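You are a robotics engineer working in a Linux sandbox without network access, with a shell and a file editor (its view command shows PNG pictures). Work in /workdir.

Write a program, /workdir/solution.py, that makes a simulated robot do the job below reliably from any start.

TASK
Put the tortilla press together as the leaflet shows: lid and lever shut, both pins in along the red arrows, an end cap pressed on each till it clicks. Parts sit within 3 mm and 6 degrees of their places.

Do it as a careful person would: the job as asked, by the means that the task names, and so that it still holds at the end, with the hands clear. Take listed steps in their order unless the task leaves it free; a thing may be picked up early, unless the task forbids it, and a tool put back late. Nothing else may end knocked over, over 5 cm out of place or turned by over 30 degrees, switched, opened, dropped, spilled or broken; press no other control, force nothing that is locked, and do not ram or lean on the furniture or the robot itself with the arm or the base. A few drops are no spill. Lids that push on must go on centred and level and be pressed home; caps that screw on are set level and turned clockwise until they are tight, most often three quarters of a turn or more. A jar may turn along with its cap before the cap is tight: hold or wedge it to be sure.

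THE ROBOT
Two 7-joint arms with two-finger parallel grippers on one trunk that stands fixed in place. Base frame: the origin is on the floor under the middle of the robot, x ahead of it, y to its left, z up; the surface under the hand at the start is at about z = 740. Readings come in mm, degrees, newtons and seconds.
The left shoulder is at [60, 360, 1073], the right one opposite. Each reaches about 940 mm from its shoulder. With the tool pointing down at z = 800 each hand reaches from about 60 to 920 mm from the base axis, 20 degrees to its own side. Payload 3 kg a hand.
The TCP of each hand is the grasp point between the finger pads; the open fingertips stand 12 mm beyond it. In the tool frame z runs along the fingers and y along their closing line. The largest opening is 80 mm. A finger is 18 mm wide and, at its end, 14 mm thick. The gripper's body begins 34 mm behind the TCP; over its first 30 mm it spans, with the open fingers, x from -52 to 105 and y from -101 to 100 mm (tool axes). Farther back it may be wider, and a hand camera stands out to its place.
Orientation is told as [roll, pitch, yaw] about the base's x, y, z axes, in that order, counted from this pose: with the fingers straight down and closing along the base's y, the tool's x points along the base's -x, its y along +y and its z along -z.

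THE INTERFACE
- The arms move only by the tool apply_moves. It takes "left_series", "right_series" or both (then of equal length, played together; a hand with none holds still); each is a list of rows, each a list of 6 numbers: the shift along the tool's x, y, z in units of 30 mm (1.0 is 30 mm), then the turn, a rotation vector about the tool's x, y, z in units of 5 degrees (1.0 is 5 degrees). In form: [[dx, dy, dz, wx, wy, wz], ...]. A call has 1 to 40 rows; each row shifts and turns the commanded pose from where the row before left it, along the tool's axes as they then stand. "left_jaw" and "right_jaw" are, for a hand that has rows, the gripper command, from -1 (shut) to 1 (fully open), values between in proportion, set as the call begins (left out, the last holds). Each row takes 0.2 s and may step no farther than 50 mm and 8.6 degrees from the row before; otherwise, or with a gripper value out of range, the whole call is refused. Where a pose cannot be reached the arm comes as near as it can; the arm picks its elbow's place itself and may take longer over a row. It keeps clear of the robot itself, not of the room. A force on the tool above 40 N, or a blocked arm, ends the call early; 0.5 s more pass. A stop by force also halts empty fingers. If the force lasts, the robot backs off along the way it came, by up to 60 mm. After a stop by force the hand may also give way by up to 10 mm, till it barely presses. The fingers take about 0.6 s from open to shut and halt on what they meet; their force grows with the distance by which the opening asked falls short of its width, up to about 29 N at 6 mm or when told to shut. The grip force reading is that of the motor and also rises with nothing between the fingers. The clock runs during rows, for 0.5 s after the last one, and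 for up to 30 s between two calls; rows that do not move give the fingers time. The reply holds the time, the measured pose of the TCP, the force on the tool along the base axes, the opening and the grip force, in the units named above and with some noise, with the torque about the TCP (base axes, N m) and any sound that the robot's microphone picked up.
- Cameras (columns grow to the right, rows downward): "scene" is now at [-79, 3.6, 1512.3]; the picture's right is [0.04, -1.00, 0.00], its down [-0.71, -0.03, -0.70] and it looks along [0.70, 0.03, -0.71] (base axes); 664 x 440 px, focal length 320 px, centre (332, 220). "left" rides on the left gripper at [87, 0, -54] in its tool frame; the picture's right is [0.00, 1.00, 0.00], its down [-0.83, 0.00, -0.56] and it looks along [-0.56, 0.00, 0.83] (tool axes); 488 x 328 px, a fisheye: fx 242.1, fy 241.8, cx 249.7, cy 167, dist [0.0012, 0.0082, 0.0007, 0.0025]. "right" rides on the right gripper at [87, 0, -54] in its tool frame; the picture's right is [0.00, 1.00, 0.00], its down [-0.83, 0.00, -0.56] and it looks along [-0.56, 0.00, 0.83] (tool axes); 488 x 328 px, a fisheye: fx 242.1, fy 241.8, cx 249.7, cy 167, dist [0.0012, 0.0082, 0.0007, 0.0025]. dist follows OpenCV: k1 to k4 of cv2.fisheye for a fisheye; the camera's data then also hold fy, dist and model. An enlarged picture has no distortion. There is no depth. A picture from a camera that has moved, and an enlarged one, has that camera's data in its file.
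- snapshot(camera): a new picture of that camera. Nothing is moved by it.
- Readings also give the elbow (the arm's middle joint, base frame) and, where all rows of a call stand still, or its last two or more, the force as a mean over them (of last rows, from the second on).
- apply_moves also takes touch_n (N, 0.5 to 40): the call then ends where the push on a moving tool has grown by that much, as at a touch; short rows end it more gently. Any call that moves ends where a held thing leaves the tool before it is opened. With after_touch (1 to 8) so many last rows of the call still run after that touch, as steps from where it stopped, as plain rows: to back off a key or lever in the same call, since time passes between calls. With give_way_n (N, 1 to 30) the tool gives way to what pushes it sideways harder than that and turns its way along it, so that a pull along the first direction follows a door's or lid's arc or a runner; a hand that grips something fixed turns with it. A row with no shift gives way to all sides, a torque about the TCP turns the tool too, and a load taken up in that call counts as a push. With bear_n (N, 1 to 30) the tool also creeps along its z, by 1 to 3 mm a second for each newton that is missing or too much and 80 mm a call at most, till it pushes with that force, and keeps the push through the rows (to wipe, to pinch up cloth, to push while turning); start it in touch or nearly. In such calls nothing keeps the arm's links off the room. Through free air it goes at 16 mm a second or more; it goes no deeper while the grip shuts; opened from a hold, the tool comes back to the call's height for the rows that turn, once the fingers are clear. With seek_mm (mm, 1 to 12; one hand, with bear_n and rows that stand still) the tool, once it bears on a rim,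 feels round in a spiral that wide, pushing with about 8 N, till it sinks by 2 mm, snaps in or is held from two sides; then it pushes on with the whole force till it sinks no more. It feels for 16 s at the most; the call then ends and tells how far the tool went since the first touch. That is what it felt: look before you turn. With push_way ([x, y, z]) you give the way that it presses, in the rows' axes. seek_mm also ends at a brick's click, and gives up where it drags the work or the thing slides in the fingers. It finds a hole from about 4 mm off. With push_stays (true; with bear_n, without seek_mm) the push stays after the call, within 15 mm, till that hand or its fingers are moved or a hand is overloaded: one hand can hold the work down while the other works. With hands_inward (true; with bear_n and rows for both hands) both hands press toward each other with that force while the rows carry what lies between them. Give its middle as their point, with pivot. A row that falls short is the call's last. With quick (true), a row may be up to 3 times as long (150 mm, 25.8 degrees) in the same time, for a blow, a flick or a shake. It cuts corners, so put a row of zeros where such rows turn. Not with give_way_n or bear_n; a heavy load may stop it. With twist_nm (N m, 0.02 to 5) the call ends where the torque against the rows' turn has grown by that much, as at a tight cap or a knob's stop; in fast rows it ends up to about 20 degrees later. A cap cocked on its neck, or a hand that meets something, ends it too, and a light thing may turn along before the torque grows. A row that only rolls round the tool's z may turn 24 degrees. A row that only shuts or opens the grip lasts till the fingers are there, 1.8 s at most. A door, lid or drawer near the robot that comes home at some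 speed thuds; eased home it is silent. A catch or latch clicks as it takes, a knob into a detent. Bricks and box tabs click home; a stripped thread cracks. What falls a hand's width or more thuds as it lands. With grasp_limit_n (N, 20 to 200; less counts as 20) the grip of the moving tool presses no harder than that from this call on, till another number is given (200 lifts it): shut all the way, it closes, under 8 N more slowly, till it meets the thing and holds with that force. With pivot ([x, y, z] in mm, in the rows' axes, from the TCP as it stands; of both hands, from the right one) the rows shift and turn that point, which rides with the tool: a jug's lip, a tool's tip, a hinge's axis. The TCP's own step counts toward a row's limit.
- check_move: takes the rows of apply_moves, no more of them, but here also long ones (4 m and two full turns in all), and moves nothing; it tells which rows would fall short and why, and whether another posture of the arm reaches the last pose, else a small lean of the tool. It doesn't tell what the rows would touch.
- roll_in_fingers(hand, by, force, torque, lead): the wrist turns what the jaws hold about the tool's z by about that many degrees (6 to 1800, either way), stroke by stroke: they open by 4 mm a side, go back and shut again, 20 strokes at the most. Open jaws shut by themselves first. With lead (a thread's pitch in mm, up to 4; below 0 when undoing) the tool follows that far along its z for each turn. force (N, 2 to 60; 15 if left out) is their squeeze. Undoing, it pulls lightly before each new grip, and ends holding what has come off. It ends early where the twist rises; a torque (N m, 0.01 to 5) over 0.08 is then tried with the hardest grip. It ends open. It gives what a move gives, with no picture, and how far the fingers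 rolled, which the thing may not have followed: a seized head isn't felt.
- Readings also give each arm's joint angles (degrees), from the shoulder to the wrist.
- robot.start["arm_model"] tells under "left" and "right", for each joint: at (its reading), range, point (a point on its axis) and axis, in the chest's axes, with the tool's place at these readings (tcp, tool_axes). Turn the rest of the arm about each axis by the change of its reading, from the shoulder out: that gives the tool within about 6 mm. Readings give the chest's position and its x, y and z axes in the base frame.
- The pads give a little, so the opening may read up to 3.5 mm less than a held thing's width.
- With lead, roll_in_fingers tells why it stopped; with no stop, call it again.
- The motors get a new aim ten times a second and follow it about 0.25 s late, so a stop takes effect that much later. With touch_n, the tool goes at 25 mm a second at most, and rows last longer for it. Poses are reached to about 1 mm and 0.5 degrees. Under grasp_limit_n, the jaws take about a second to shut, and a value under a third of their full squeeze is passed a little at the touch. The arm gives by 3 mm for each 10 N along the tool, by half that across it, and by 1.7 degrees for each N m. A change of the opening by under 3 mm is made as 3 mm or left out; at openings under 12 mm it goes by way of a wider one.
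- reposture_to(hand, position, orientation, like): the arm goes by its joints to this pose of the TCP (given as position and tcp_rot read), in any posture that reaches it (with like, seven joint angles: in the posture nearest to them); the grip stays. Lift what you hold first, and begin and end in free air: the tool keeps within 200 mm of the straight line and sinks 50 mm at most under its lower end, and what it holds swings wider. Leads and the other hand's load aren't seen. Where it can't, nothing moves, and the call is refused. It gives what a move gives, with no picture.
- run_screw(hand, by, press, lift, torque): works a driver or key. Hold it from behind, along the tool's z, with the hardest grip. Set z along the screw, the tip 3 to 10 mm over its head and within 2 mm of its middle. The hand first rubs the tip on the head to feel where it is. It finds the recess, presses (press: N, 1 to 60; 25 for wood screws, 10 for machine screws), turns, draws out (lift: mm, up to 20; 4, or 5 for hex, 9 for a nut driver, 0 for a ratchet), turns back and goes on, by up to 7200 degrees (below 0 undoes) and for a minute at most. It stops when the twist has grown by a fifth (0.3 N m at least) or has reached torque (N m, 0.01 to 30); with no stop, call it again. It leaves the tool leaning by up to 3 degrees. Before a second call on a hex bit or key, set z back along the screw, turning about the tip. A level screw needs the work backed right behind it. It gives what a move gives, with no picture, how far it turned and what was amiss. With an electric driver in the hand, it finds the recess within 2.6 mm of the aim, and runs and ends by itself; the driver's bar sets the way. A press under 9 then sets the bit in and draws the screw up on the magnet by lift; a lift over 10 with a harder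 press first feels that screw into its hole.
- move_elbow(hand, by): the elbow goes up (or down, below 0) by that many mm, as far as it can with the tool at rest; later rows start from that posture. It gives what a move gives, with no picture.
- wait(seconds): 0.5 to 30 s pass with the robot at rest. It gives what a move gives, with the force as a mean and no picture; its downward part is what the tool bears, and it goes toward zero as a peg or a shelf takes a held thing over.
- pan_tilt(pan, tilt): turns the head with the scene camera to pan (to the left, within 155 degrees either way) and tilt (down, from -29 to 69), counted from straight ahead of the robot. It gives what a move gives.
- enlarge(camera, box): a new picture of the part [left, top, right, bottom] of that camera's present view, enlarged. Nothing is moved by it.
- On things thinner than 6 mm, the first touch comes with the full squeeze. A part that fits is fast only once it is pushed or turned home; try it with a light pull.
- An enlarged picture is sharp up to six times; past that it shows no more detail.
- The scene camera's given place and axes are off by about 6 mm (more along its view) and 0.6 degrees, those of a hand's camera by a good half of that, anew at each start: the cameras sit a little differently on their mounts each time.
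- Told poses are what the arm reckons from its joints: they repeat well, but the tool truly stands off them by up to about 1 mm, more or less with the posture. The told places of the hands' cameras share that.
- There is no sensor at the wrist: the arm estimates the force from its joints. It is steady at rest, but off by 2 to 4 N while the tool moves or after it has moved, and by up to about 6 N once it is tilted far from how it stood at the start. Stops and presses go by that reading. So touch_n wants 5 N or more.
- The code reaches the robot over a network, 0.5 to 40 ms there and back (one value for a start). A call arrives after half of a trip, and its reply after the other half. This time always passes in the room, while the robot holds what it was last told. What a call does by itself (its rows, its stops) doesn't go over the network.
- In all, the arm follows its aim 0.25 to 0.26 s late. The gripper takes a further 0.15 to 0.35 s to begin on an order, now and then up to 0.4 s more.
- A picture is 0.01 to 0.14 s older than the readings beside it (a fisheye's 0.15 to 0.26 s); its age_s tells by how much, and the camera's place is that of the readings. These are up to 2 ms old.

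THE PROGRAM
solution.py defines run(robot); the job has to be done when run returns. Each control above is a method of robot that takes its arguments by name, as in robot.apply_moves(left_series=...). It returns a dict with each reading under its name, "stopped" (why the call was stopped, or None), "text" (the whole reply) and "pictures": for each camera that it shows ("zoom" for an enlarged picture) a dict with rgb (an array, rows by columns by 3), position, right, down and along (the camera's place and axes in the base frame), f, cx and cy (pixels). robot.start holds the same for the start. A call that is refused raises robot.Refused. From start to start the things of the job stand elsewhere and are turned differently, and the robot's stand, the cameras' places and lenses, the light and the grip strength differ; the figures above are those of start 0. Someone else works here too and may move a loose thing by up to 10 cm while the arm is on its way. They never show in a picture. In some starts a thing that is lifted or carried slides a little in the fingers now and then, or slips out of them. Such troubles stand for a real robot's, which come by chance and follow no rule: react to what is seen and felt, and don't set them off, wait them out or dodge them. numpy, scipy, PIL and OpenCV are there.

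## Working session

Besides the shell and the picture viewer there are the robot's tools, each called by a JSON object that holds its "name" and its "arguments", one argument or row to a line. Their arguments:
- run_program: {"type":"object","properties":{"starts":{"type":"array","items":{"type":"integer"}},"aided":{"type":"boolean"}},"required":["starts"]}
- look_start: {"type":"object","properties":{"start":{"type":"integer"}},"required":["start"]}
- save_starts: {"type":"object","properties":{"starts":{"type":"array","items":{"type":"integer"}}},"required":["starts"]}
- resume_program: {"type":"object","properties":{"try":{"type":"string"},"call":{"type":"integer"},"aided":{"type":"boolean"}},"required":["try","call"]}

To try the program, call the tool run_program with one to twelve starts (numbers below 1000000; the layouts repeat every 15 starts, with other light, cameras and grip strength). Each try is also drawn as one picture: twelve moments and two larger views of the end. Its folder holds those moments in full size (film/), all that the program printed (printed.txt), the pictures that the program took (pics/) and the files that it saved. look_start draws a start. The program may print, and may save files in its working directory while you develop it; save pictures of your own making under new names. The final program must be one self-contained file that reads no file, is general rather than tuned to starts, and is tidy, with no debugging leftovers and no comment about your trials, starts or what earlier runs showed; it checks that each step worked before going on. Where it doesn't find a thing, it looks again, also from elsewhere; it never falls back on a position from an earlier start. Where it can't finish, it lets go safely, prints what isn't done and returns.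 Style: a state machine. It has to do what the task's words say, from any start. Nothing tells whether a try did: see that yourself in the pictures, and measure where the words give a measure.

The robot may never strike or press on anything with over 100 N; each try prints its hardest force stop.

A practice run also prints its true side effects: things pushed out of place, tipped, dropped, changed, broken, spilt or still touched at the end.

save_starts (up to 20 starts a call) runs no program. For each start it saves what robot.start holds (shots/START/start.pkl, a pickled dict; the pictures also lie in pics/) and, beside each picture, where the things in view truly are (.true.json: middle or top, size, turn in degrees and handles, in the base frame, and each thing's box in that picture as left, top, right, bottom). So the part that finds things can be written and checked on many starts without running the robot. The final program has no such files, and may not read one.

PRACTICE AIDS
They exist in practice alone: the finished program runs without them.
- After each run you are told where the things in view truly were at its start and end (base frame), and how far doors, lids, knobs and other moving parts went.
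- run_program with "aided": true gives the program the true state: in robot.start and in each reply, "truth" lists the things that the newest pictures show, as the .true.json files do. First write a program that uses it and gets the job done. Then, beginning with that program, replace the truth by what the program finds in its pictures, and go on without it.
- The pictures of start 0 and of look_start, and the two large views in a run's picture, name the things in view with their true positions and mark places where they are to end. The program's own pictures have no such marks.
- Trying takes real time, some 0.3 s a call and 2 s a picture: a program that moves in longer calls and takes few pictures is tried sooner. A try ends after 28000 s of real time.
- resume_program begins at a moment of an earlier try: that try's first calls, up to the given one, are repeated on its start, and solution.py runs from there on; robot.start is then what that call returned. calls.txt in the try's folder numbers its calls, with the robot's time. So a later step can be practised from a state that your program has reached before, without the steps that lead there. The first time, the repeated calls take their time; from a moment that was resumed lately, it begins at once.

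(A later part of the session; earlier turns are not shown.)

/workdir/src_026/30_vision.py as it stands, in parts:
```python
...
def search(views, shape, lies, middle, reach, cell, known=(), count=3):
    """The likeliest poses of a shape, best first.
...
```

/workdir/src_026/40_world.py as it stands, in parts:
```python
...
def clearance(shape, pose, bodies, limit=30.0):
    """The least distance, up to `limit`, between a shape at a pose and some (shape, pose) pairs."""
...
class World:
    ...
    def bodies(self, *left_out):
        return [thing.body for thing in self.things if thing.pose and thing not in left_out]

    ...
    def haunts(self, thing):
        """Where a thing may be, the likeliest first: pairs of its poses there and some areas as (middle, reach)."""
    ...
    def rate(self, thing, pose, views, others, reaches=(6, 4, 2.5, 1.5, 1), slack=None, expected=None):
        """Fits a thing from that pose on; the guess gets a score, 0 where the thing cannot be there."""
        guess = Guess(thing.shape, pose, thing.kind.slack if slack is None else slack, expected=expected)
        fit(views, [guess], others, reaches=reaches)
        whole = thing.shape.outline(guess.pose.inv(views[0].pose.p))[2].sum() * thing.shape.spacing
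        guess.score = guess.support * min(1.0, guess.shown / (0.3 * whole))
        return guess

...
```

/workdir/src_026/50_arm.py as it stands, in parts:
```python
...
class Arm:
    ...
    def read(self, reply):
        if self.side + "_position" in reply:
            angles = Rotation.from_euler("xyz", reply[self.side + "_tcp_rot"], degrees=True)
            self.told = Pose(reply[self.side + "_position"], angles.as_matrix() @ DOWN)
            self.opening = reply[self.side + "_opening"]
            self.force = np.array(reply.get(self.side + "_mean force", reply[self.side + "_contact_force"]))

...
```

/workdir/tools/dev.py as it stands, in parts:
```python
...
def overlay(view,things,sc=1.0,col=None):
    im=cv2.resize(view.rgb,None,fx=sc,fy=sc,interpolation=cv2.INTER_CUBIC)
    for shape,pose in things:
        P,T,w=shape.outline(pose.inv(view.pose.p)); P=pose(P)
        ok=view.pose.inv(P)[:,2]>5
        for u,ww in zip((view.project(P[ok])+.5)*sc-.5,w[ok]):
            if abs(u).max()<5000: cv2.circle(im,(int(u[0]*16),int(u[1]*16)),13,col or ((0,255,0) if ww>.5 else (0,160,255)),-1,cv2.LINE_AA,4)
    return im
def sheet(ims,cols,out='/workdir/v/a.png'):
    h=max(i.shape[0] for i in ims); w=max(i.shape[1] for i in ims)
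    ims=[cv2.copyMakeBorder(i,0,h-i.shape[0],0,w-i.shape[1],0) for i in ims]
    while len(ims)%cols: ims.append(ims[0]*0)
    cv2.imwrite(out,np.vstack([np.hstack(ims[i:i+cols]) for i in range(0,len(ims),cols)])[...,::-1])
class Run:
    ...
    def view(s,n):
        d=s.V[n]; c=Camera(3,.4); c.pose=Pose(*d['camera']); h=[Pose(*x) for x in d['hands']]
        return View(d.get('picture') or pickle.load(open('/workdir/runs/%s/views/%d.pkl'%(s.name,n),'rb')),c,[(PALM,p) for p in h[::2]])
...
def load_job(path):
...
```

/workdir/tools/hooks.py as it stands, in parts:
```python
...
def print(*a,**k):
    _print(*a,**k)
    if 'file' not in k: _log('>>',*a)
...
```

{"name": "run_program", "arguments": {
  "starts": [55,56,57,58,59,60,61,62,63,64,65,66],
  "aided": true
}}

```text
start 55: the program ran to its end; ended at 1176 s after 757 calls; force stops 0; side effects: none; picture: runs/026_start55/film.png
truly, at the start (base frame, mm): press base middle [727.0, 59.0, 776.0], turned 88.0 degrees; press lid middle [811.0, 302.0, 753.0], turned -87.0 degrees; press lever middle [712.0, -249.0, 762.0], turned -82.0 degrees; hinge pin middle [654.0, -121.0, 770.0], turned 9.0 degrees; hinge pin middle [723.0, -110.0, 770.0], turned 9.0 degrees; end cap middle [650.0, 334.0, 769.0], turned 161.0 degrees; end cap middle [631.0, 277.0, 769.0], turned 161.0 degrees; cap rest middle [642.0, 305.0, 751.0], turned -109.0 degrees; lever rest middle [718.0, -280.0, 751.0], turned -64.0 degrees; pin rest middle [689.0, -118.0, 755.0], turned -81.0 degrees
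truly, at the end (base frame, mm): press base middle [664.0, 78.0, 776.0], turned -110.0 degrees; press lid middle [679.0, 72.0, 781.0], turned -110.0 degrees; press lever middle [665.0, 77.0, 808.0], turned -110.0 degrees; hinge pin middle [571.0, 113.0, 800.0], turned -20.0 degrees; hinge pin middle [757.0, 44.0, 783.0], turned -21.0 degrees; end cap middle [583.0, 144.0, 800.0], turned 160.0 degrees; end cap middle [769.0, 75.0, 783.0], turned -23.0 degrees; cap rest middle [642.0, 305.0, 751.0], turned -109.0 degrees
Setback: the lid slipped out of the left hand.
Setback: the lever slipped out of the right hand.
Setback: the lever is -0.8 mm out, 1.1 mm aside and 179.9 degrees off.
Setback: the lever is -1.0 mm out, 0.8 mm aside and 179.9 degrees off.
The lid lies 0.5 mm and the lever 0.8 mm off the middle.
The press is put together.

start 56: the program ran to its end; ended at 1396 s after 834 calls; force stops 0; side effects: none; picture: runs/026_start56/film.png
truly, at the start (base frame, mm): press base middle [724.0, 103.0, 776.0], turned -101.0 degrees; press lid middle [791.0, 362.0, 753.0], turned 93.0 degrees; press lever middle [789.0, -313.0, 765.0], turned -13.0 degrees; hinge pin middle [712.0, -98.0, 770.0], turned -8.0 degrees; hinge pin middle [782.0, -108.0, 770.0], turned -8.0 degrees; end cap middle [589.0, 351.0, 769.0], turned -178.0 degrees; end cap middle [591.0, 291.0, 769.0], turned -178.0 degrees; lever rest middle [783.0, -266.0, 751.0], turned -64.0 degrees; pin rest middle [746.0, -105.0, 755.0], turned -98.0 degrees; cap rest middle [591.0, 321.0, 751.0], turned -88.0 degrees
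truly, at the end (base frame, mm): press base middle [647.0, 115.0, 776.0], turned -119.0 degrees; press lid middle [661.0, 108.0, 781.0], turned -119.0 degrees; press lever middle [648.0, 114.0, 808.0], turned -119.0 degrees; hinge pin middle [733.0, 66.0, 782.0], turned -30.0 degrees; hinge pin middle [561.0, 163.0, 800.0], turned -30.0 degrees; end cap middle [577.0, 192.0, 800.0], turned 151.0 degrees; end cap middle [749.0, 94.0, 782.0], turned 150.0 degrees; cap rest middle [590.0, 321.0, 751.0], turned -88.0 degrees; yellow tin middle [650.0, -780.0, 749.0], turned -84.0 degrees
Setback: the lid is not where it was seen.
Setback: the lid slipped out of the left hand.
Setback: the lever slipped out of the right hand.
Setback: the lever has to be taken anew.
Setback: the lever slipped out of the left hand.
Setback: the lever has to be taken anew.
Setback: the right arm fell short by 43 mm and 57 degrees.
The lid lies 0.3 mm and the lever 0.6 mm off the middle.
The press is put together.

start 57: the program crashed; ended at 696 s after 455 calls; force stops 0; side effects: none; picture: runs/026_start57/film.png
truly, at the start (base frame, mm): press base middle [699.0, 27.0, 776.0], turned 136.0 degrees; press lid middle [826.0, 324.0, 753.0], turned 122.0 degrees; press lever middle [919.0, -179.0, 756.0], turned 20.0 degrees; hinge pin middle [711.0, -190.0, 770.0], turned 1.0 degrees; hinge pin middle [781.0, -188.0, 770.0], turned 1.0 degrees; end cap middle [631.0, 292.0, 769.0], turned 176.0 degrees; end cap middle [627.0, 232.0, 769.0], turned 176.0 degrees; pin rest middle [746.0, -192.0, 755.0], turned -89.0 degrees; lever rest middle [800.0, -311.0, 751.0], turned -92.0 degrees; cap rest middle [629.0, 262.0, 751.0], turned -94.0 degrees
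truly, at the end (base frame, mm): press base middle [663.0, 60.0, 776.0], turned -109.0 degrees; press lid middle [678.0, 55.0, 781.0], turned -109.0 degrees; press lever middle [664.0, 59.0, 808.0], turned -110.0 degrees; hinge pin middle [756.0, 27.0, 782.0], turned -19.0 degrees; hinge pin middle [782.0, -188.0, 770.0], turned 1.0 degrees; end cap middle [630.0, 292.0, 769.0], turned 176.0 degrees; end cap middle [767.0, 58.0, 782.0], turned 160.0 degrees; cap rest middle [629.0, 262.0, 751.0], turned -94.0 degrees; pin rest middle [746.0, -192.0, 755.0], turned -89.0 degrees; blue salsa cup middle [369.0, 820.0, 763.0], turned 90.0 degrees
Setback: the lid slipped out of the left hand.
Setback: the lever slipped out of the right hand.
Traceback (most recent call last):
  File "solution.py", line 2209, in run
    try: job.run()
         ~~~~~~~^^
  File "solution.py", line 1763, in run
    state = state()
  File "solution.py", line 2132, in g
    r=f(self,*a,**k)
  File "solution.py", line 1879, in move_base
    sliding = self.planner.sliding()
  File "solution.py", line 1334, in sliding
    if (np.abs(np.diff(twists)).max() < 90 and all(picking.arm.reaches(tool) for tool in tools)
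        ~~~~~~~~~~~~~~~~~~~~~~~~~~~^^
ValueError: zero-size array to reduction operation maximum which has no identity

start 58: the program ran to its end; ended at 1018 s after 645 calls; force stops 0; side effects: none; picture: runs/026_start58/film.png
truly, at the start (base frame, mm): press base middle [756.0, 116.0, 776.0], turned 91.0 degrees; press lid middle [792.0, 332.0, 753.0], turned -120.0 degrees; press lever middle [746.0, -267.0, 762.0], turned 58.0 degrees; hinge pin middle [724.0, -33.0, 770.0], turned -25.0 degrees; hinge pin middle [787.0, -63.0, 770.0], turned -25.0 degrees; end cap middle [589.0, 347.0, 769.0], turned -161.0 degrees; end cap middle [609.0, 290.0, 769.0], turned -161.0 degrees; cap rest middle [600.0, 319.0, 751.0], turned -71.0 degrees; lever rest middle [716.0, -220.0, 751.0], turned -63.0 degrees; pin rest middle [754.0, -50.0, 755.0], turned -115.0 degrees
truly, at the end (base frame, mm): press base middle [629.0, 136.0, 776.0], turned -119.0 degrees; press lid middle [643.0, 129.0, 781.0], turned -119.0 degrees; press lever middle [631.0, 136.0, 808.0], turned -118.0 degrees; hinge pin middle [716.0, 89.0, 782.0], turned -29.0 degrees; hinge pin middle [543.0, 184.0, 800.0], turned -29.0 degrees; end cap middle [559.0, 213.0, 800.0], turned 151.0 degrees; end cap middle [732.0, 118.0, 782.0], turned 152.0 degrees; cap rest middle [600.0, 319.0, 751.0], turned -71.0 degrees; yellow tin middle [650.0, -730.0, 749.0], turned -84.0 degrees
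Setback: the lid had to be laid down elsewhere first.
Setback: the lid slipped out of the left hand.
Setback: the lever slipped out of the right hand.
Setback: the cap is not where it was seen.
Setback: the cap of the lever is not in its seat.
The lid lies 0.5 mm and the lever 0.5 mm off the middle.
The press is put together.

start 59: the program ran to its end; ended at 1086 s after 671 calls; force stops 0; side effects: none; picture: runs/026_start59/film.png
truly, at the start (base frame, mm): press base middle [777.0, 219.0, 776.0], turned -67.0 degrees; press lid middle [786.0, 520.0, 753.0], turned 163.0 degrees; press lever middle [728.0, -235.0, 762.0], turned -152.0 degrees; hinge pin middle [720.0, 37.0, 770.0], turned -2.0 degrees; hinge pin middle [789.0, 34.0, 770.0], turned -2.0 degrees; end cap middle [583.0, 310.0, 769.0], turned 165.0 degrees; end cap middle [567.0, 252.0, 769.0], turned 165.0 degrees; blue salsa cup middle [319.0, 970.0, 763.0], turned 90.0 degrees; red salsa cup middle [231.0, 970.0, 763.0], turned 90.0 degrees; pin rest middle [754.0, 33.0, 755.0], turned -92.0 degrees; lever rest middle [803.0, -173.0, 751.0], turned -70.0 degrees; green salsa cup middle [143.0, 970.0, 763.0], turned 90.0 degrees
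truly, at the end (base frame, mm): press base middle [664.0, 151.0, 776.0], turned -89.0 degrees; press lid middle [680.0, 151.0, 781.0], turned -89.0 degrees; press lever middle [666.0, 151.0, 808.0], turned -90.0 degrees; hinge pin middle [763.0, 152.0, 782.0], turned -179.0 degrees; hinge pin middle [566.0, 150.0, 800.0], turned 1.0 degrees; end cap middle [565.0, 183.0, 800.0], turned -179.0 degrees; end cap middle [763.0, 185.0, 782.0], turned -180.0 degrees; cap rest middle [576.0, 281.0, 751.0], turned -105.0 degrees; yellow tin middle [650.0, -730.0, 749.0], turned -84.0 degrees
Setback: the lid slipped out of the left hand.
Setback: the lever slipped out of the right hand.
Setback: the left arm fell short by 30 mm and 0 degrees.
The lid lies 0.3 mm and the lever 0.0 mm off the middle.
The press is put together.

start 60: the program ran to its end; ended at 791 s after 536 calls; force stops 0; side effects: none; picture: runs/026_start60/film.png
truly, at the start (base frame, mm): press base middle [773.0, 83.0, 776.0], turned -74.0 degrees; press lid middle [771.0, 356.0, 753.0], turned -139.0 degrees; press lever middle [582.0, -324.0, 756.0], turned -156.0 degrees; hinge pin middle [781.0, -113.0, 770.0], turned 17.0 degrees; hinge pin middle [847.0, -92.0, 770.0], turned 17.0 degrees; end cap middle [574.0, 327.0, 769.0], turned 169.0 degrees; end cap middle [563.0, 269.0, 769.0], turned 169.0 degrees; cap rest middle [569.0, 298.0, 751.0], turned -101.0 degrees; lever rest middle [667.0, -282.0, 751.0], turned -123.0 degrees; pin rest middle [814.0, -105.0, 755.0], turned -73.0 degrees
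truly, at the end (base frame, mm): press base middle [665.0, 60.0, 776.0], turned -98.0 degrees; press lid middle [681.0, 58.0, 781.0], turned -98.0 degrees; press lever middle [582.0, -324.0, 756.0], turned -156.0 degrees; hinge pin middle [763.0, 46.0, 782.0], turned -8.0 degrees; hinge pin middle [848.0, -92.0, 770.0], turned 18.0 degrees; end cap middle [574.0, 327.0, 769.0], turned 169.0 degrees; end cap middle [768.0, 79.0, 782.0], turned 122.0 degrees; cap rest middle [569.0, 298.0, 751.0], turned -101.0 degrees; lever rest middle [667.0, -282.0, 751.0], turned -123.0 degrees
Setback: the lid slipped out of the left hand.
Setback: the lid slipped out of the left hand.
Setback: the lid slipped out of the left hand.
Setback: the pin of the lid is 2.8 mm out, 0.4 mm aside and 0.8 degrees off.
Setback: the cap has not clicked.
Setback: there is no free way for the right arm.
Setback: the cap has not clicked.
Setback: there is no free way for the right arm.
Setback: the cap has not clicked.
Setback: there is no free way for the right arm.
Setback: the cap has not clicked.
Setback: there is no free way for the right arm.
Setback: the cap is not where it was seen.
Not done: cap of the lid, lever, pin of the lever, cap of the lever.

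start 61: the program ran to its end; ended at 1081 s after 701 calls; force stops 0; side effects: none; picture: runs/026_start61/film.png
truly, at the start (base frame, mm): press base middle [695.0, 24.0, 776.0], turned 93.0 degrees; press lid middle [830.0, 322.0, 753.0], turned 38.0 degrees; press lever middle [839.0, -282.0, 762.0], turned 115.0 degrees; hinge pin middle [740.0, -150.0, 770.0], turned -3.0 degrees; hinge pin middle [809.0, -154.0, 770.0], turned -3.0 degrees; end cap middle [649.0, 369.0, 769.0], turned 159.0 degrees; end cap middle [627.0, 313.0, 769.0], turned 159.0 degrees; lever rest middle [743.0, -269.0, 751.0], turned -98.0 degrees; pin rest middle [774.0, -155.0, 755.0], turned -93.0 degrees; cap rest middle [639.0, 341.0, 751.0], turned -111.0 degrees
truly, at the end (base frame, mm): press base middle [667.0, 43.0, 776.0], turned -110.0 degrees; press lid middle [682.0, 38.0, 781.0], turned -110.0 degrees; press lever middle [669.0, 44.0, 808.0], turned -110.0 degrees; hinge pin middle [760.0, 9.0, 782.0], turned 160.0 degrees; hinge pin middle [574.0, 77.0, 800.0], turned -20.0 degrees; end cap middle [771.0, 40.0, 782.0], turned 160.0 degrees; end cap middle [585.0, 108.0, 800.0], turned 160.0 degrees; cap rest middle [638.0, 341.0, 751.0], turned -111.0 degrees
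Setback: the lid is not where it was seen.
Setback: the lid slipped out of the left hand.
Setback: the lid is not where it was seen.
Setback: the lid is not in its seat.
Setback: the lever had to be laid down elsewhere first.
Setback: the lever slipped out of the right hand.
The lid lies 0.2 mm and the lever 0.7 mm off the middle.
The press is put together.

start 62: the program ran to its end; ended at 1224 s after 740 calls; force stops 0; side effects: none; picture: runs/026_start62/film.png
truly, at the start (base frame, mm): press base middle [727.0, 147.0, 776.0], turned 0.0 degrees; press lid middle [764.0, 426.0, 753.0], turned 88.0 degrees; press lever middle [678.0, -259.0, 760.0], turned 104.0 degrees; hinge pin middle [610.0, -33.0, 770.0], turned -2.0 degrees; hinge pin middle [680.0, -35.0, 770.0], turned -2.0 degrees; end cap middle [596.0, 389.0, 769.0], turned 164.0 degrees; end cap middle [579.0, 331.0, 769.0], turned 164.0 degrees; lever rest middle [663.0, -199.0, 751.0], turned -109.0 degrees; pin rest middle [644.0, -37.0, 755.0], turned -92.0 degrees; cap rest middle [588.0, 360.0, 751.0], turned -106.0 degrees
truly, at the end (base frame, mm): press base middle [685.0, 116.0, 776.0], turned -109.0 degrees; press lid middle [700.0, 111.0, 781.0], turned -109.0 degrees; press lever middle [687.0, 115.0, 808.0], turned -110.0 degrees; hinge pin middle [592.0, 149.0, 800.0], turned 161.0 degrees; hinge pin middle [779.0, 84.0, 782.0], turned -19.0 degrees; end cap middle [603.0, 180.0, 800.0], turned 161.0 degrees; end cap middle [790.0, 115.0, 782.0], turned 161.0 degrees; cap rest middle [588.0, 360.0, 751.0], turned -106.0 degrees; yellow tin middle [650.0, -730.0, 749.0], turned -84.0 degrees
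Setback: the lid slipped out of the left hand.
Setback: the lever slipped out of the right hand.
Setback: the lever has to be taken anew.
Setback: the lever slipped out of the right hand.
The lid lies 0.1 mm and the lever 1.0 mm off the middle.
The press is put together.

start 63: the program ran to its end; ended at 1181 s after 756 calls; force stops 0; side effects: none; picture: runs/026_start63/film.png
truly, at the start (base frame, mm): press base middle [784.0, 144.0, 776.0], turned -97.0 degrees; press lid middle [809.0, 424.0, 753.0], turned 158.0 degrees; press lever middle [801.0, -328.0, 755.0], turned -37.0 degrees; hinge pin middle [720.0, -69.0, 770.0], turned 2.0 degrees; hinge pin middle [790.0, -66.0, 770.0], turned 2.0 degrees; end cap middle [570.0, 332.0, 769.0], turned 173.0 degrees; end cap middle [562.0, 272.0, 769.0], turned 173.0 degrees; cap rest middle [567.0, 302.0, 751.0], turned -97.0 degrees; pin rest middle [754.0, -70.0, 755.0], turned -88.0 degrees; lever rest middle [830.0, -312.0, 751.0], turned -113.0 degrees
truly, at the end (base frame, mm): press base middle [629.0, 133.0, 776.0], turned -109.0 degrees; press lid middle [644.0, 128.0, 781.0], turned -109.0 degrees; press lever middle [630.0, 133.0, 808.0], turned -110.0 degrees; hinge pin middle [722.0, 100.0, 782.0], turned -19.0 degrees; hinge pin middle [536.0, 167.0, 800.0], turned -19.0 degrees; end cap middle [570.0, 332.0, 769.0], turned 173.0 degrees; end cap middle [733.0, 131.0, 782.0], turned 160.0 degrees; cap rest middle [567.0, 302.0, 751.0], turned -97.0 degrees
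Setback: the base is not where it was seen.
Setback: the base had to be moved again.
Setback: the lid slipped out of the left hand.
Setback: the lever slipped out of the right hand.
Setback: the cap is not where it was seen.
Setback: the cap is not where it was seen.
Setback: the cap is not where it was seen.
Setback: the cap is not where it was seen.
Setback: the cap is not where it was seen.
Setback: the cap is not where it was seen.
Setback: the cap is not where it was seen.
Setback: the cap is not where it was seen.
Setback: the cap is not where it was seen.
Not done: cap of the lever.

start 64: the program ran to its end; ended at 1425 s after 888 calls; force stops 0; side effects: none; picture: runs/026_start64/film.png
truly, at the start (base frame, mm): press base middle [741.0, 70.0, 776.0], turned -94.0 degrees; press lid middle [734.0, 292.0, 753.0], turned -175.0 degrees; press lever middle [654.0, -312.0, 756.0], turned -117.0 degrees; hinge pin middle [701.0, -109.0, 770.0], turned -17.0 degrees; hinge pin middle [768.0, -129.0, 770.0], turned -17.0 degrees; end cap middle [569.0, 359.0, 769.0], turned -173.0 degrees; end cap middle [577.0, 299.0, 769.0], turned -173.0 degrees; cap rest middle [574.0, 329.0, 751.0], turned -82.0 degrees; lever rest middle [710.0, -238.0, 751.0], turned -87.0 degrees; pin rest middle [733.0, -121.0, 755.0], turned -107.0 degrees
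truly, at the end (base frame, mm): press base middle [649.0, 97.0, 776.0], turned -120.0 degrees; press lid middle [662.0, 89.0, 781.0], turned -120.0 degrees; press lever middle [650.0, 96.0, 808.0], turned -120.0 degrees; hinge pin middle [735.0, 48.0, 782.0], turned -30.0 degrees; hinge pin middle [563.0, 146.0, 800.0], turned -30.0 degrees; end cap middle [579.0, 175.0, 800.0], turned 150.0 degrees; end cap middle [751.0, 77.0, 782.0], turned 150.0 degrees; cap rest middle [574.0, 329.0, 751.0], turned -82.0 degrees
Setback: the lid slipped out of the left hand.
Setback: the lid is not where it was seen.
Setback: the lid slipped out of the left hand.
Setback: the lever slipped out of the right hand.
Setback: the lever is not where it was seen.
Setback: the lever has to be taken anew.
Setback: the lever slipped out of the right hand.
Setback: the lever is not where it was seen.
Setback: the lever has to be taken anew.
Setback: the right arm fell short by 39 mm and 0 degrees.
The lid lies 0.2 mm and the lever 0.2 mm off the middle.
The press is put together.

start 65: the program ran to its end; ended at 983 s after 632 calls; force stops 1, the hardest at 40 N; side effects: none; picture: runs/026_start65/film.png
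truly, at the start (base frame, mm): press base middle [697.0, 47.0, 776.0], turned 86.0 degrees; press lid middle [787.0, 282.0, 753.0], turned 50.0 degrees; press lever middle [830.0, -179.0, 758.0], turned 9.0 degrees; hinge pin middle [653.0, -136.0, 770.0], turned 19.0 degrees; hinge pin middle [720.0, -114.0, 770.0], turned 19.0 degrees; end cap middle [580.0, 319.0, 769.0], turned -179.0 degrees; end cap middle [581.0, 259.0, 769.0], turned -179.0 degrees; pin rest middle [687.0, -128.0, 755.0], turned -71.0 degrees; cap rest middle [581.0, 289.0, 751.0], turned -89.0 degrees; lever rest middle [757.0, -310.0, 751.0], turned -72.0 degrees
truly, at the end (base frame, mm): press base middle [666.0, 60.0, 776.0], turned -100.0 degrees; press lid middle [681.0, 57.0, 781.0], turned -100.0 degrees; press lever middle [667.0, 60.0, 808.0], turned -101.0 degrees; hinge pin middle [568.0, 78.0, 800.0], turned -10.0 degrees; hinge pin middle [763.0, 42.0, 782.0], turned -10.0 degrees; end cap middle [574.0, 111.0, 800.0], turned 169.0 degrees; end cap middle [769.0, 75.0, 782.0], turned 169.0 degrees; cap rest middle [580.0, 289.0, 751.0], turned -88.0 degrees
Setback: the left arm was stopped: stopped in row 1 (left hand): the force on the tool passed its limit at 40 N (the readings are from after the stop); the commanded pose is now the measured one.
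Setback: the base had to be moved again.
Setback: the lid slipped out of the left hand.
Setback: the lever slipped out of the right hand.
The lid lies 0.2 mm and the lever 0.4 mm off the middle.
The press is put together.

start 66: the program ran to its end; ended at 1331 s after 789 calls; force stops 0; side effects: none; picture: runs/026_start66/film.png
truly, at the start (base frame, mm): press base middle [808.0, 80.0, 776.0], turned -44.0 degrees; press lid middle [881.0, 397.0, 753.0], turned 71.0 degrees; press lever middle [795.0, -360.0, 756.0], turned -55.0 degrees; hinge pin middle [740.0, -129.0, 770.0], turned 6.0 degrees; hinge pin middle [810.0, -122.0, 770.0], turned 6.0 degrees; end cap middle [685.0, 375.0, 769.0], turned 163.0 degrees; end cap middle [668.0, 317.0, 769.0], turned 163.0 degrees; cap rest middle [677.0, 346.0, 751.0], turned -107.0 degrees; pin rest middle [775.0, -128.0, 755.0], turned -84.0 degrees
truly, at the end (base frame, mm): press base middle [720.0, 62.0, 776.0], turned -99.0 degrees; press lid middle [735.0, 60.0, 781.0], turned -99.0 degrees; press lever middle [721.0, 62.0, 808.0], turned -99.0 degrees; hinge pin middle [818.0, 47.0, 782.0], turned 171.0 degrees; hinge pin middle [622.0, 78.0, 800.0], turned -9.0 degrees; end cap middle [627.0, 110.0, 800.0], turned 171.0 degrees; end cap middle [823.0, 79.0, 782.0], turned 171.0 degrees; cap rest middle [677.0, 346.0, 751.0], turned -107.0 degrees
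Setback: the lid slipped out of the left hand.
Setback: the lid is not in its seat.
Setback: the lever slipped out of the right hand.
Setback: the lever is not in its seat.
Setback: the lever is not where it was seen.
Setback: the lever is not in its seat.
Setback: the lever is not where it was seen.
Setback: the lever is not in its seat.
Setback: the lever had to be laid down elsewhere first.
The lid lies 0.0 mm and the lever 0.4 mm off the middle.
The press is put together.
```

```bash
cd /workdir && cat tools/lg.sh; W=150 tools/lg.sh 26 63 "cap is not where" 9 0 | head -32; echo ======; W=170 tools/lg.sh 26 60 "PUT_CAP" 22 75 | grep -v "fit v\[.*BASE" | head -95
```

```text
#!/bin/bash
# lg.sh RUN START pattern before after
grep -v "  jaws\|'stopped'" runs/$(printf %03d $1)_start$2/log.txt | grep -B${4:-25} -A${5:-3} -- "$3" | cut -c1-${W:-165} | sed 's/^ *[0-9]* //; s/  */ /g'
 fit v[93] CAP 0.67 32mm d(2.3,19.1)
 fit v[93] CAP 0.60 20mm d(0.9,2.1)
 fit v[93] CAP 0.72 14mm d(0.7,2.4)
 fit v[93] CAP 0.73 85mm d(2.0,1.9)
 fit v[93] CAP 0.73 85mm d(0.0,0.0)
 at cap (731.9, 126.4, 791.3 | -90.3, 16.2, 68.6) truth-est [ 1.1 4.6 -9.3]
 travel left (731.9, 210.1, 850.4 | 180.0, 55.0, 90.0) e [ 0.5 -1.2 0.6]
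 fit v[93, 94] CAP 0.59 145mm d(1.3,1.2)
 fit v[94] CAP 0.40 55mm d(0.1,0.0)
>> Setback: the cap is not where it was seen.
--
PLAN done 5 call 568 MB 217
FETCH done 5 call 568 MB 217
 travel left (803.4, 106.6, 842.9 | 180.0, -8.0, -16.7) e [-0.5 -0.6 -0.8]
 fit v[101] CAP 0.05 148mm d(1.9,1.5)
 fit v[101] CAP 0.05 122mm d(1.5,7.2)
 fit v[101] CAP 0.05 146mm d(2.1,5.8)
 fit v[101] CAP 0.05 122mm d(1.4,3.5)
 fit v[101] CAP 0.05 148mm d(1.4,6.1)
 fit v[101] CAP 0.04 122mm d(0.9,6.8)
>> Setback: the cap is not where it was seen.
--
PLAN done 5 call 594 MB 217
FETCH done 5 call 594 MB 217
 travel left (783.3, 137.0, 841.2 | 180.0, 0.0, 0.8) e [ 0.2 -0.1 0.7]
 fit v[108] CAP 0.14 103mm d(4.2,9.1)
 fit v[108] CAP 0.14 67mm d(4.4,18.1)
 fit v[108] CAP 0.12 110mm d(1.3,12.6)
 fit v[108] CAP 0.11 100mm d(2.1,4.9)
 fit v[108] CAP 0.13 108mm d(3.6,5.5)
 fit v[108] CAP 0.12 77mm d(3.0,13.1)
>> Setback: the cap is not where it was seen.
======
 press (665.7, 61.0, 738.0 | 0.0, -0.0, -99.2) truth-est [-0.7 -0.1 2. ] (-0.8, -0.0, 28.0 | 0.0, 0.0, 0.0)
 seated pin of the lid True (30.1, 97.6, 42.7 | 0.3, 0.0, 89.7) [0.1 0.5 0.4]
PLAN done 2 call 373 MB 206
FETCH done 2 call 373 MB 206
 travel left (559.3, 268.7, 862.7 | -180.0, -8.0, -103.1) e [-0.8 -0.5 0.5]
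 fit v[68] CAP 0.80 138mm d(1.1,2.1)
 fit v[68] CAP 0.65 123mm d(3.2,2.8)
 fit v[68] CAP 0.80 141mm d(0.2,0.3)
 fit v[68] CAP 0.80 141mm d(0.0,0.0)
 at cap (563.7, 267.9, 770.2 | 0.4, -0.0, 169.0) truth-est [-0.7 1.1 -1.2]
 fit v[68] CAP_REST 0.83 411mm d(1.4,0.5)
 travel left (575.1, 326.4, 853.6 | 179.9, -35.4, -101.0) e [0.8 0.3 0.4]
 fit v[68, 69] CAP 0.78 227mm d(0.8,0.3)
 fit v[69] CAP 0.78 91mm d(0.1,0.0)
 at cap (563.6, 268.3, 769.5 | 0.6, -0.0, 169.0) truth-est [-0.6 0.7 -0.5]
 feel left (568.4, 293.0, 803.8 | 179.9, -35.6, -101.0) e [ 0.2 0.5 -0.5] F [-1.08 1.02 -0.93]
 fit v[68, 69, 70] CAP 0.76 338mm d(0.2,0.8)
 fit v[70] CAP 0.81 111mm d(0.3,0.0)
 at cap (563.6, 268.8, 769.5 | -0.2, -0.0, 169.1) truth-est [-0.6 0.2 -0.5]
 feel left (567.3, 287.3, 795.9 | 179.9, -34.8, -100.9) e [ 0.2 -0.2 -0.7] F [-0.21 0.67 0.18]
 feel left (565.1, 276.1, 779.5 | 179.9, -34.8, -100.9) e [ 0.9 -0.3 -0.4] F [-1.32 0.42 -0.27]
 feel left (565.0, 275.5, 805.3 | 179.7, -35.1, -100.8) e [ 0. -0.3 -0.1] F [ 0.06 -0.58 -0.52]
PUT_CAP done 2 call 400 MB 206
 travel left (772.4, 106.6, 826.7 | 179.8, -35.3, -99.1) e [-0.4 0.1 0.5]
 fit v[71] CAP 0.77
 load (0.2, -0.9, -0.2 | 0.3, 0.2, 0.2)
 ears [1.2 0.1 0.9]
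 travel right (749.1, -37.3, 837.8 | -180.0, 25.0, -99.2) e [0.1 1. 0.3]
 ears [-1.5 -1.2 0.3]
 feel right (751.9, -11.6, 787.3 | -180.0, 25.0, -99.2) e [-0.5 0.2 0.6] F [-1.41 0.02 1.41]
 feel right (753.5, -1.7, 787.3 | -180.0, 25.0, -99.2) e [ 0.6 -1.2 0.2] F [-0.87 -1.17 0.22]
 feel left (771.0, 104.2, 791.6 | 179.8, -34.7, -99.3) e [ 0.1 -0.4 -0.3] F [-0.44 1.02 -0.19]
 fit v[73] CAP 0.72
 load (0.1, -0.7, -0.0 | 0.8, 0.2, -0.1)
 ears [ 0.1 -1. -0. ]
 feel left (767.8, 84.0, 791.1 | 179.8, -34.2, -99.0) e [1.2 0.8 1.5] F [1.3 3.15 3.82]
 both (array([768.9, 85. , 792.6]), array([2.46, 5.21, 3.43]), 16.7) (array([754.5, -3.3, 787.6]), array([-1.22, -7.11, 0.48]), 0.0)
 both (array([769. , 84.6, 792.6]), array([1.65, 7.95, 3.37]), 16.7) (array([754.8, -3. , 787.3]), array([-1.51, -9.17, 0.5 ]), 0.0)
 both (array([769.2, 84.6, 792.7]), array([ 0.84, 10.82, 3.53]), 16.7) (array([755. , -2.8, 787.2]), array([ -2.6 , -11.48, 0.75]), 0.0)
 both (array([769.1, 84.7, 792.8]), array([ 1.8 , 12.21, 3.14]), 16.7) (array([755.2, -2.7, 786.8]), array([ -3.76, -13.6 , 0.81]), 0.0)
 both (array([769.2, 84.3, 792.7]), array([-0.03, 14.85, 3.29]), 16.7) (array([755.6, -2.2, 787. ]), array([ -4.79, -16.72, -0.02]), 0.0)
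 both (array([769.4, 84.4, 792.8]), array([-1.06, 17.74, 3.64]), 16.7) (array([756. , -2. , 786.9]), array([ -5.95, -19.18, -0.06]), 0.0)
 both (array([769.5, 84.6, 792.8]), array([ 0.63, 19.2 , 2.46]), 16.7) (array([756.3, -1.8, 787.1]), array([ -6.68, -20.92, 0.23]), 0.0)
 both (array([770. , 85. , 792.9]), array([-0.97, 22.95, 2.55]), 16.7) (array([757. , -1.6, 786.9]), array([ -5.92, -22.48, 0.11]), 0.0)
 both (array([770.1, 84.4, 792.9]), array([ 0.97, 23.99, 2.63]), 16.7) (array([757.9, -1.1, 786.9]), array([ -7.43, -26.28, 1.08]), 0.0)
 both (array([770.2, 84.6, 792.9]), array([ 1.46, 26.26, 2.78]), 16.7) (array([758.1, -0.9, 786.9]), array([ -7.89, -28.24, 1.27]), 0.0)
 both (array([770.4, 84.7, 792.9]), array([ 1.36, 28.8 , 3.03]), 16.7) (array([ 7.587e+02, -7.000e-01, 7.871e+02]), array([ -8.44, -30.18, 1.35]), 0.0)
 both (array([770.6, 84.8, 792.9]), array([ 1.72, 31.45, 2.92]), 16.7) (array([ 7.591e+02, -5.000e-01, 7.871e+02]), array([ -9.6 , -32.2 , 1.68]), 0.0)
 both (array([769.6, 84.3, 792.7]), array([3.28, 4.3 , 3.03]), 16.7) (array([754.3, -1.3, 788.1]), array([ 0.2 , -5.29, 0.5 ]), 0.0)
 both (array([769.2, 84.1, 792.8]), array([ 3.73, -0.62, 3.05]), 16.7) (array([753.7, -2.4, 788. ]), array([ 0.39, -0.44, 1.19]), 0.0)
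CHECK done 2 call 446 MB 206
 travel left (733.6, 38.1, 884.4 | 180.0, 0.0, -154.2) e [ 0.8 -0.2 0.4]
 travel left (737.3, 60.9, 884.4 | -180.0, 0.0, 135.8) e [-0.7 -0.3 -0.6]
 press (667.8, 60.6, 740.5 | 0.0, -0.0, -98.8) truth-est [-1.8 -0.8 -0.5] (0.8, 0.1, 28.7 | -0.0, 0.0, 0.9)
 seated cap of the lid True (-33.9, 97.4, 42.0 | 2.2, -0.0, -90.0) [1.4 1.2 2.2]
>> Setback: the cap has not clicked.
PRESS_CAP done 2 call 453 MB 206
>> Setback: there is no free way for the right arm.
RECOVER done 2 call 454 MB 206
SURVEY done 2 call 454 MB 206
CALIBRATE done 2 call 463 MB 210
RESUME done 2 call 463 MB 210
 travel left (597.2, 93.5, 959.7 | 180.0, 0.0, 153.6) e [ 1.4 -0.1 0.9]
 fit v[78] PRESS 0.73 1739mm d(1.9,0.2)
 fit v[78] PRESS 0.53 1812mm d(2.7,0.3)
 press (667.5, 59.3, 740.8 | 0.0, -0.0, -98.1) truth-est [-1.5 0.5 -0.8] (-0.5, 0.0, 28.0 | -0.0, 0.0, 0.2)
PLAN done 2 call 466 MB 210
CHECK done 2 call 466 MB 210
 travel left (736.8, 37.8, 887.4 | -180.0, -0.0, -153.1) e [-0.5 0.6 0.4]
 travel left (740.1, 60.7, 887.4 | 180.0, 0.0, 136.9) e [ 0.7 -0.2 0.1]
 press (667.8, 60.0, 740.2 | 0.0, -0.0, -98.5) truth-est [-1.8 -0.2 -0.2] (0.3, -0.1, 28.2 | -0.0, 0.0, 0.6)
 seated cap of the lid True (-33.6, 97.3, 42.3 | 0.9, -0.0, -89.3) [1.1 1. 1.2]
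>> Setback: the cap has not clicked.
PRESS_CAP done 2 call 472 MB 210
>> Setback: there is no free way for the right arm.
RECOVER done 2 call 473 MB 210
SURVEY done 2 call 473 MB 210
CALIBRATE done 2 call 482 MB 210
RESUME done 2 call 482 MB 210
 travel left (597.3, 93.5, 959.7 | -180.0, 0.0, 153.6) e [ 0. -0.3 2. ]
 fit v[83] PRESS 0.74 1740mm d(1.4,0.2)
 fit v[83] PRESS 0.54 1829mm d(0.8,0.3)
 press (666.7, 60.1, 739.4 | -0.0, 0.0, -98.1) truth-est [-0.7 -0.2 0.6] (-0.5, 0.0, 27.9 | 0.0, 0.0, 0.2)
PLAN done 2 call 485 MB 210
CHECK done 2 call 485 MB 210
 travel left (736.1, 38.6, 885.8 | -180.0, 0.0, -153.1) e [1.2 0.6 0.4]
 travel left (739.4, 61.4, 885.8 | 180.0, 0.0, 136.9) e [ 0.1 -0.1 0.6]
```

```bash
cd /workdir && python3 - <<'EOF'
import cv2,numpy as np
def g(s,n,h=400):
    im=cv2.imread('runs/026_start%d/views/%d.jpg'%(s,n)); return im
a=[g(60,n) for n in (73,74,75)]+[g(63,n) for n in (93,94,101)]
cv2.imwrite('v/a.png',np.vstack([np.hstack(a[:3]),np.hstack(a[3:])]))
EOF
W=150 tools/lg.sh 26 63 "FETCH done 5" 0 3 | head -8; grep -n "SURVEY" runs/026_start63/log.txt | head -8; ls runs/026_start63/views | sort -n | awk -F. '{print $1}' | uniq | tail -1; python3 - <<'EOF'
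import glob,pickle,os
for f in sorted(glob.glob('/workdir/runs/026_start63/views/*.pkl'),key=lambda f:int(os.path.basename(f)[:-4])):
    if os.path.getsize(f)>1e6: print(os.path.basename(f),end=' ')
EOF
```

```text
FETCH done 5 call 539 MB 214
 travel left (726.2, 135.4, 889.6 | -180.0, -8.0, -111.2) e [ 0. 1.5 -1.3]
 fit v[93] CAP 0.67 125mm d(2.3,1.2)
 fit v[93] CAP 0.72 85mm d(3.2,14.2)
--
FETCH done 5 call 568 MB 217
 travel left (803.4, 106.6, 842.9 | 180.0, -8.0, -16.7) e [-0.5 -0.6 -0.8]
 fit v[101] CAP 0.05 148mm d(1.9,1.5)
1:    0 SURVEY done 0 call 0 MB 88
29:   80 SURVEY done 0 call 45 MB 189
52:  131 SURVEY done 0 call 69 MB 198
118:  287 SURVEY done 0 call 141 MB 204
400:  832 SURVEY done 3 call 392 MB 208
663: 1180 SURVEY done 5 call 547 MB 214
697: 1255 SURVEY done 5 call 573 MB 217
731: 1327 SURVEY done 5 call 599 MB 217
150
1.pkl 15.pkl 20.pkl 31.pkl 68.pkl 96.pkl 103.pkl 110.pkl 117.pkl 124.pkl 131.pkl 138.pkl 145.pkl 
```

View /workdir/v/a.png

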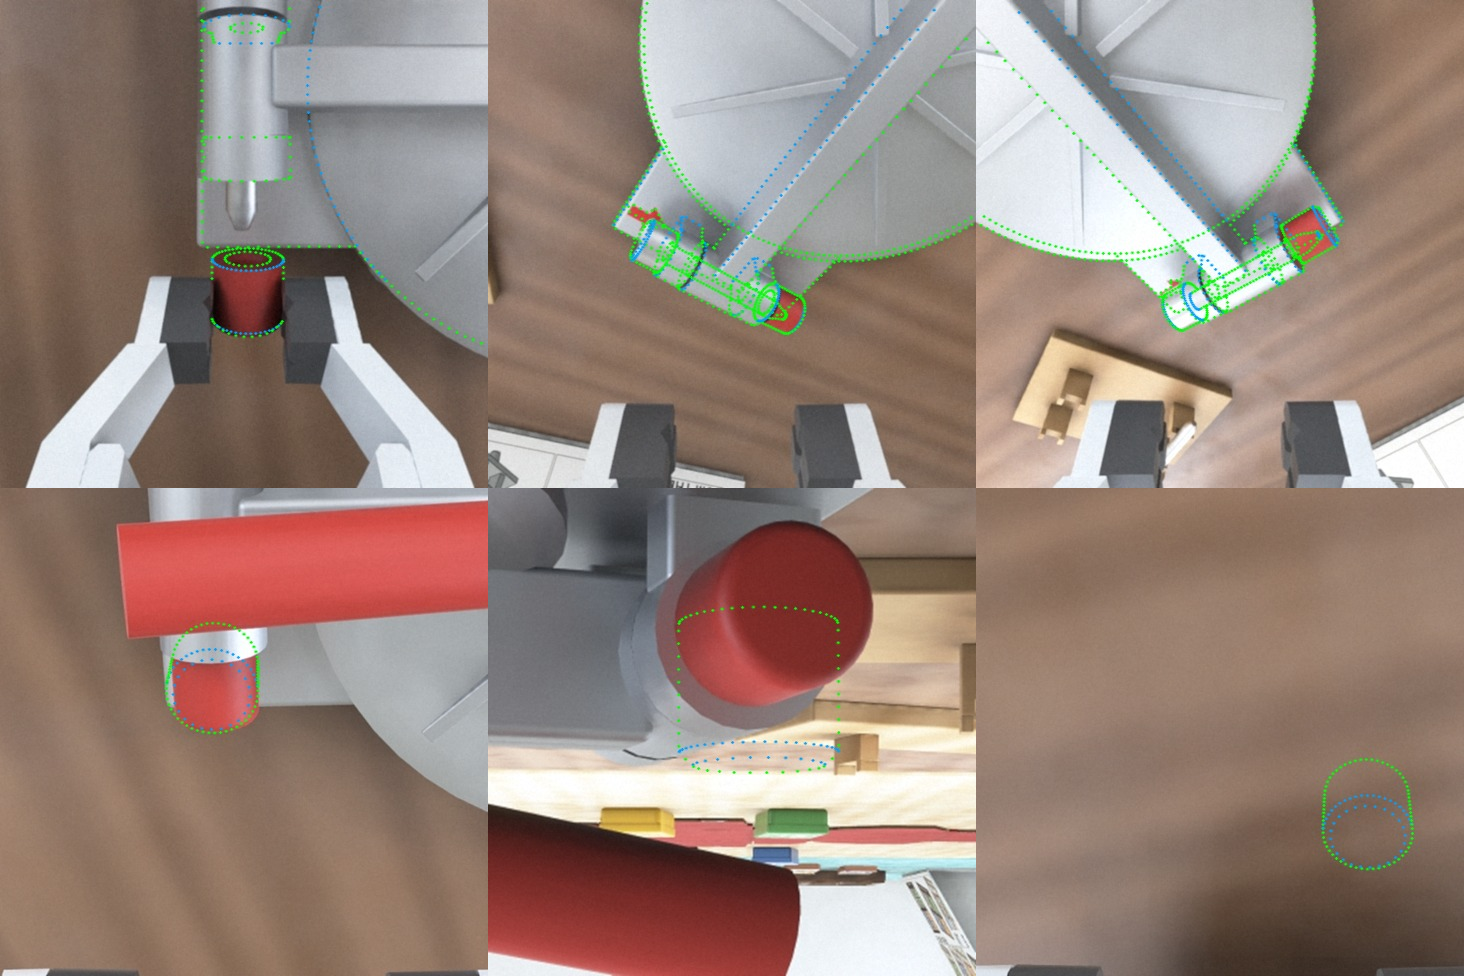

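```bash
cd /workdir && ls runs/026_start63/states | grep resume | sort -n | head -7 | tr '\n' ' '; cat > exp/t44.py <<'EOF'
exec(open('tools/dev.py').read())
r=Run('026_start63'); ims=[]
for n,st in ((68,'401'),(96,'556')):
    j=load_job('026_start63/states/%s_resume.pkl'%st); w=j.world; v=r.view(n)
    print([(t.name,t.pose) for t in w.things])
    ims.append(overlay(v,w.bodies()))
sheet([cv2.resize(i,None,fx=.8,fy=.8,interpolation=cv2.INTER_AREA) for i in ims],1)
EOF
python3 exp/t44.py
```

```text
54_resume.pkl 78_resume.pkl 150_resume.pkl 401_resume.pkl 410_resume.pkl 559_resume.pkl 585_resume.pkl [('base', (629.6, 132.7, 739.9 | -0.0, 0.0, -109.7)), ('leaflet', (1068.4, 32.6, 740.0 | -0.0, -0.0, 0.1)), ('lever', (544.1, -26.8, 750.7 | -0.2, 3.4, -130.6)), ('lever rest', (822.4, -311.9, 740.0 | -0.0, -0.0, 66.5)), ('pin rest', (752.1, -71.1, 739.9 | -0.0, 0.0, 2.1)), ('cap rest', (751.2, -56.4, 739.9 | 0.0, 0.0, 2.2)), ('pin', (787.5, -97.6, 770.4 | 0.5, -0.0, 2.3)), ('cap', None)]Traceback (most recent call last):
  File "/workdir/exp/t44.py", line 4, in <module>
    j=load_job('026_start63/states/%s_resume.pkl'%st); w=j.world; v=r.view(n)
  File "<string>", line 34, in load_job
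FileNotFoundError: [Errno 2] No such file or directory: '/workdir/runs/026_start63/states/556_resume.pkl'
```

View /workdir/v/a.png

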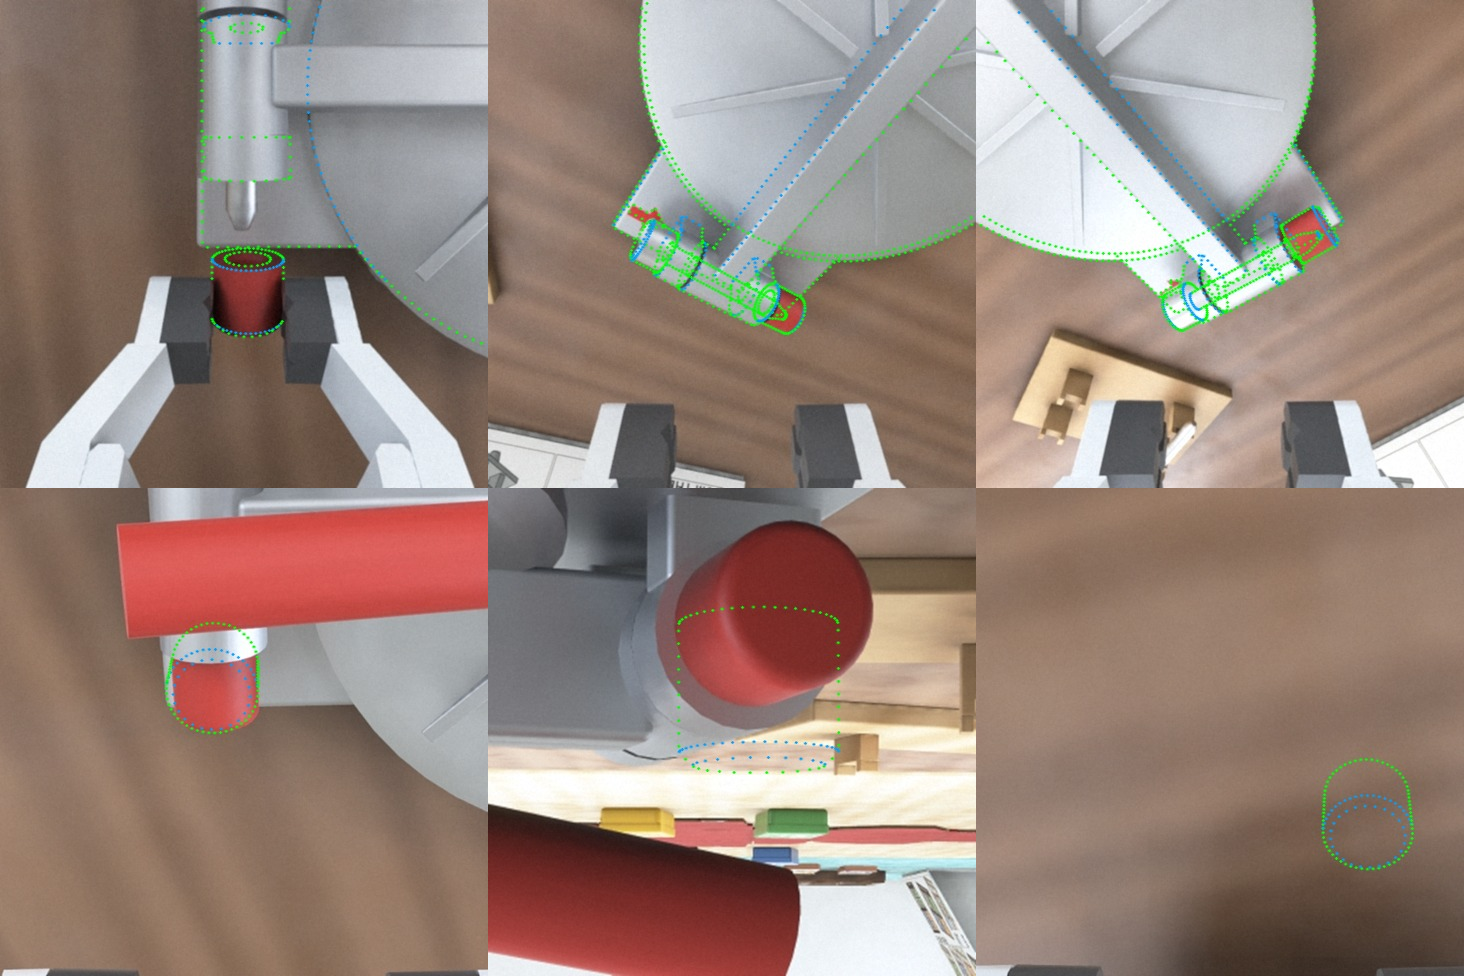

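```bash
cd /workdir && sed -i "s/(96,'556')/(96,'559')/" exp/t44.py && cat >> exp/t44.py <<'EOF'
for n,st in ((68,'401'),):
    j=load_job('026_start63/states/%s_resume.pkl'%st); w=j.world; v=r.view(n); th=w.cap_rest
    for lies,areas in w.haunts(th):
        known=w.bodies(th,*w.rests)
        for a in areas:
            for s,p in search([v],th.shape,lies,*a,3,known):
                g=w.rate(th,p,[v],w.bodies(th),(6.5,4,2.5,1.5)); print('%.2f %.2f'%(s,g.score),g.pose,clearance(th.shape,g.pose,w.bodies(th)))
EOF
python3 exp/t44.py | tail -10
```

```text
[('base', (631.2, 132.9, 740.0 | 0.0, -0.0, -109.4)), ('leaflet', (1068.5, 32.6, 740.0 | -0.0, -0.0, 0.1)), ('lever rest', (825.6, -313.2, 739.8 | 0.0, -0.0, 66.5)), ('pin rest', (752.2, -71.0, 739.9 | -0.0, 0.0, 2.0)), ('cap rest', (751.6, -56.2, 740.0 | -0.0, 0.0, 2.0)), ('cap', (803.6, 106.6, 749.2 | 0.3, -0.0, -106.7))]
0.42 0.25 (796.2, -305.5, 740.0 | 0.0, -0.0, 156.9) -5.1069460112570155
0.41 0.29 (859.2, -332.7, 740.0 | 0.0, -0.0, 156.2) -2.1976266221380456
0.36 0.27 (781.6, -297.5, 740.0 | 0.0, -0.0, 154.8) -5.536348692599802
0.43 0.52 (753.0, -86.0, 740.0 | 0.0, 0.0, 2.3) -6.557812160172741
0.41 0.49 (752.0, -56.3, 740.0 | -0.0, 0.0, 2.2) -5.269563456780556
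0.36 0.23 (722.1, -57.3, 740.0 | -0.0, -0.0, 91.8) -5.8299323005659645
0.34 0.23 (594.9, 282.6, 740.0 | 0.0, -0.0, 6.4) 30.0
0.33 0.27 (936.7, 319.8, 740.0 | 0.0, -0.0, 19.5) 30.0
0.32 0.18 (895.6, 303.4, 740.0 | 0.0, -0.0, 21.3) 30.0
```

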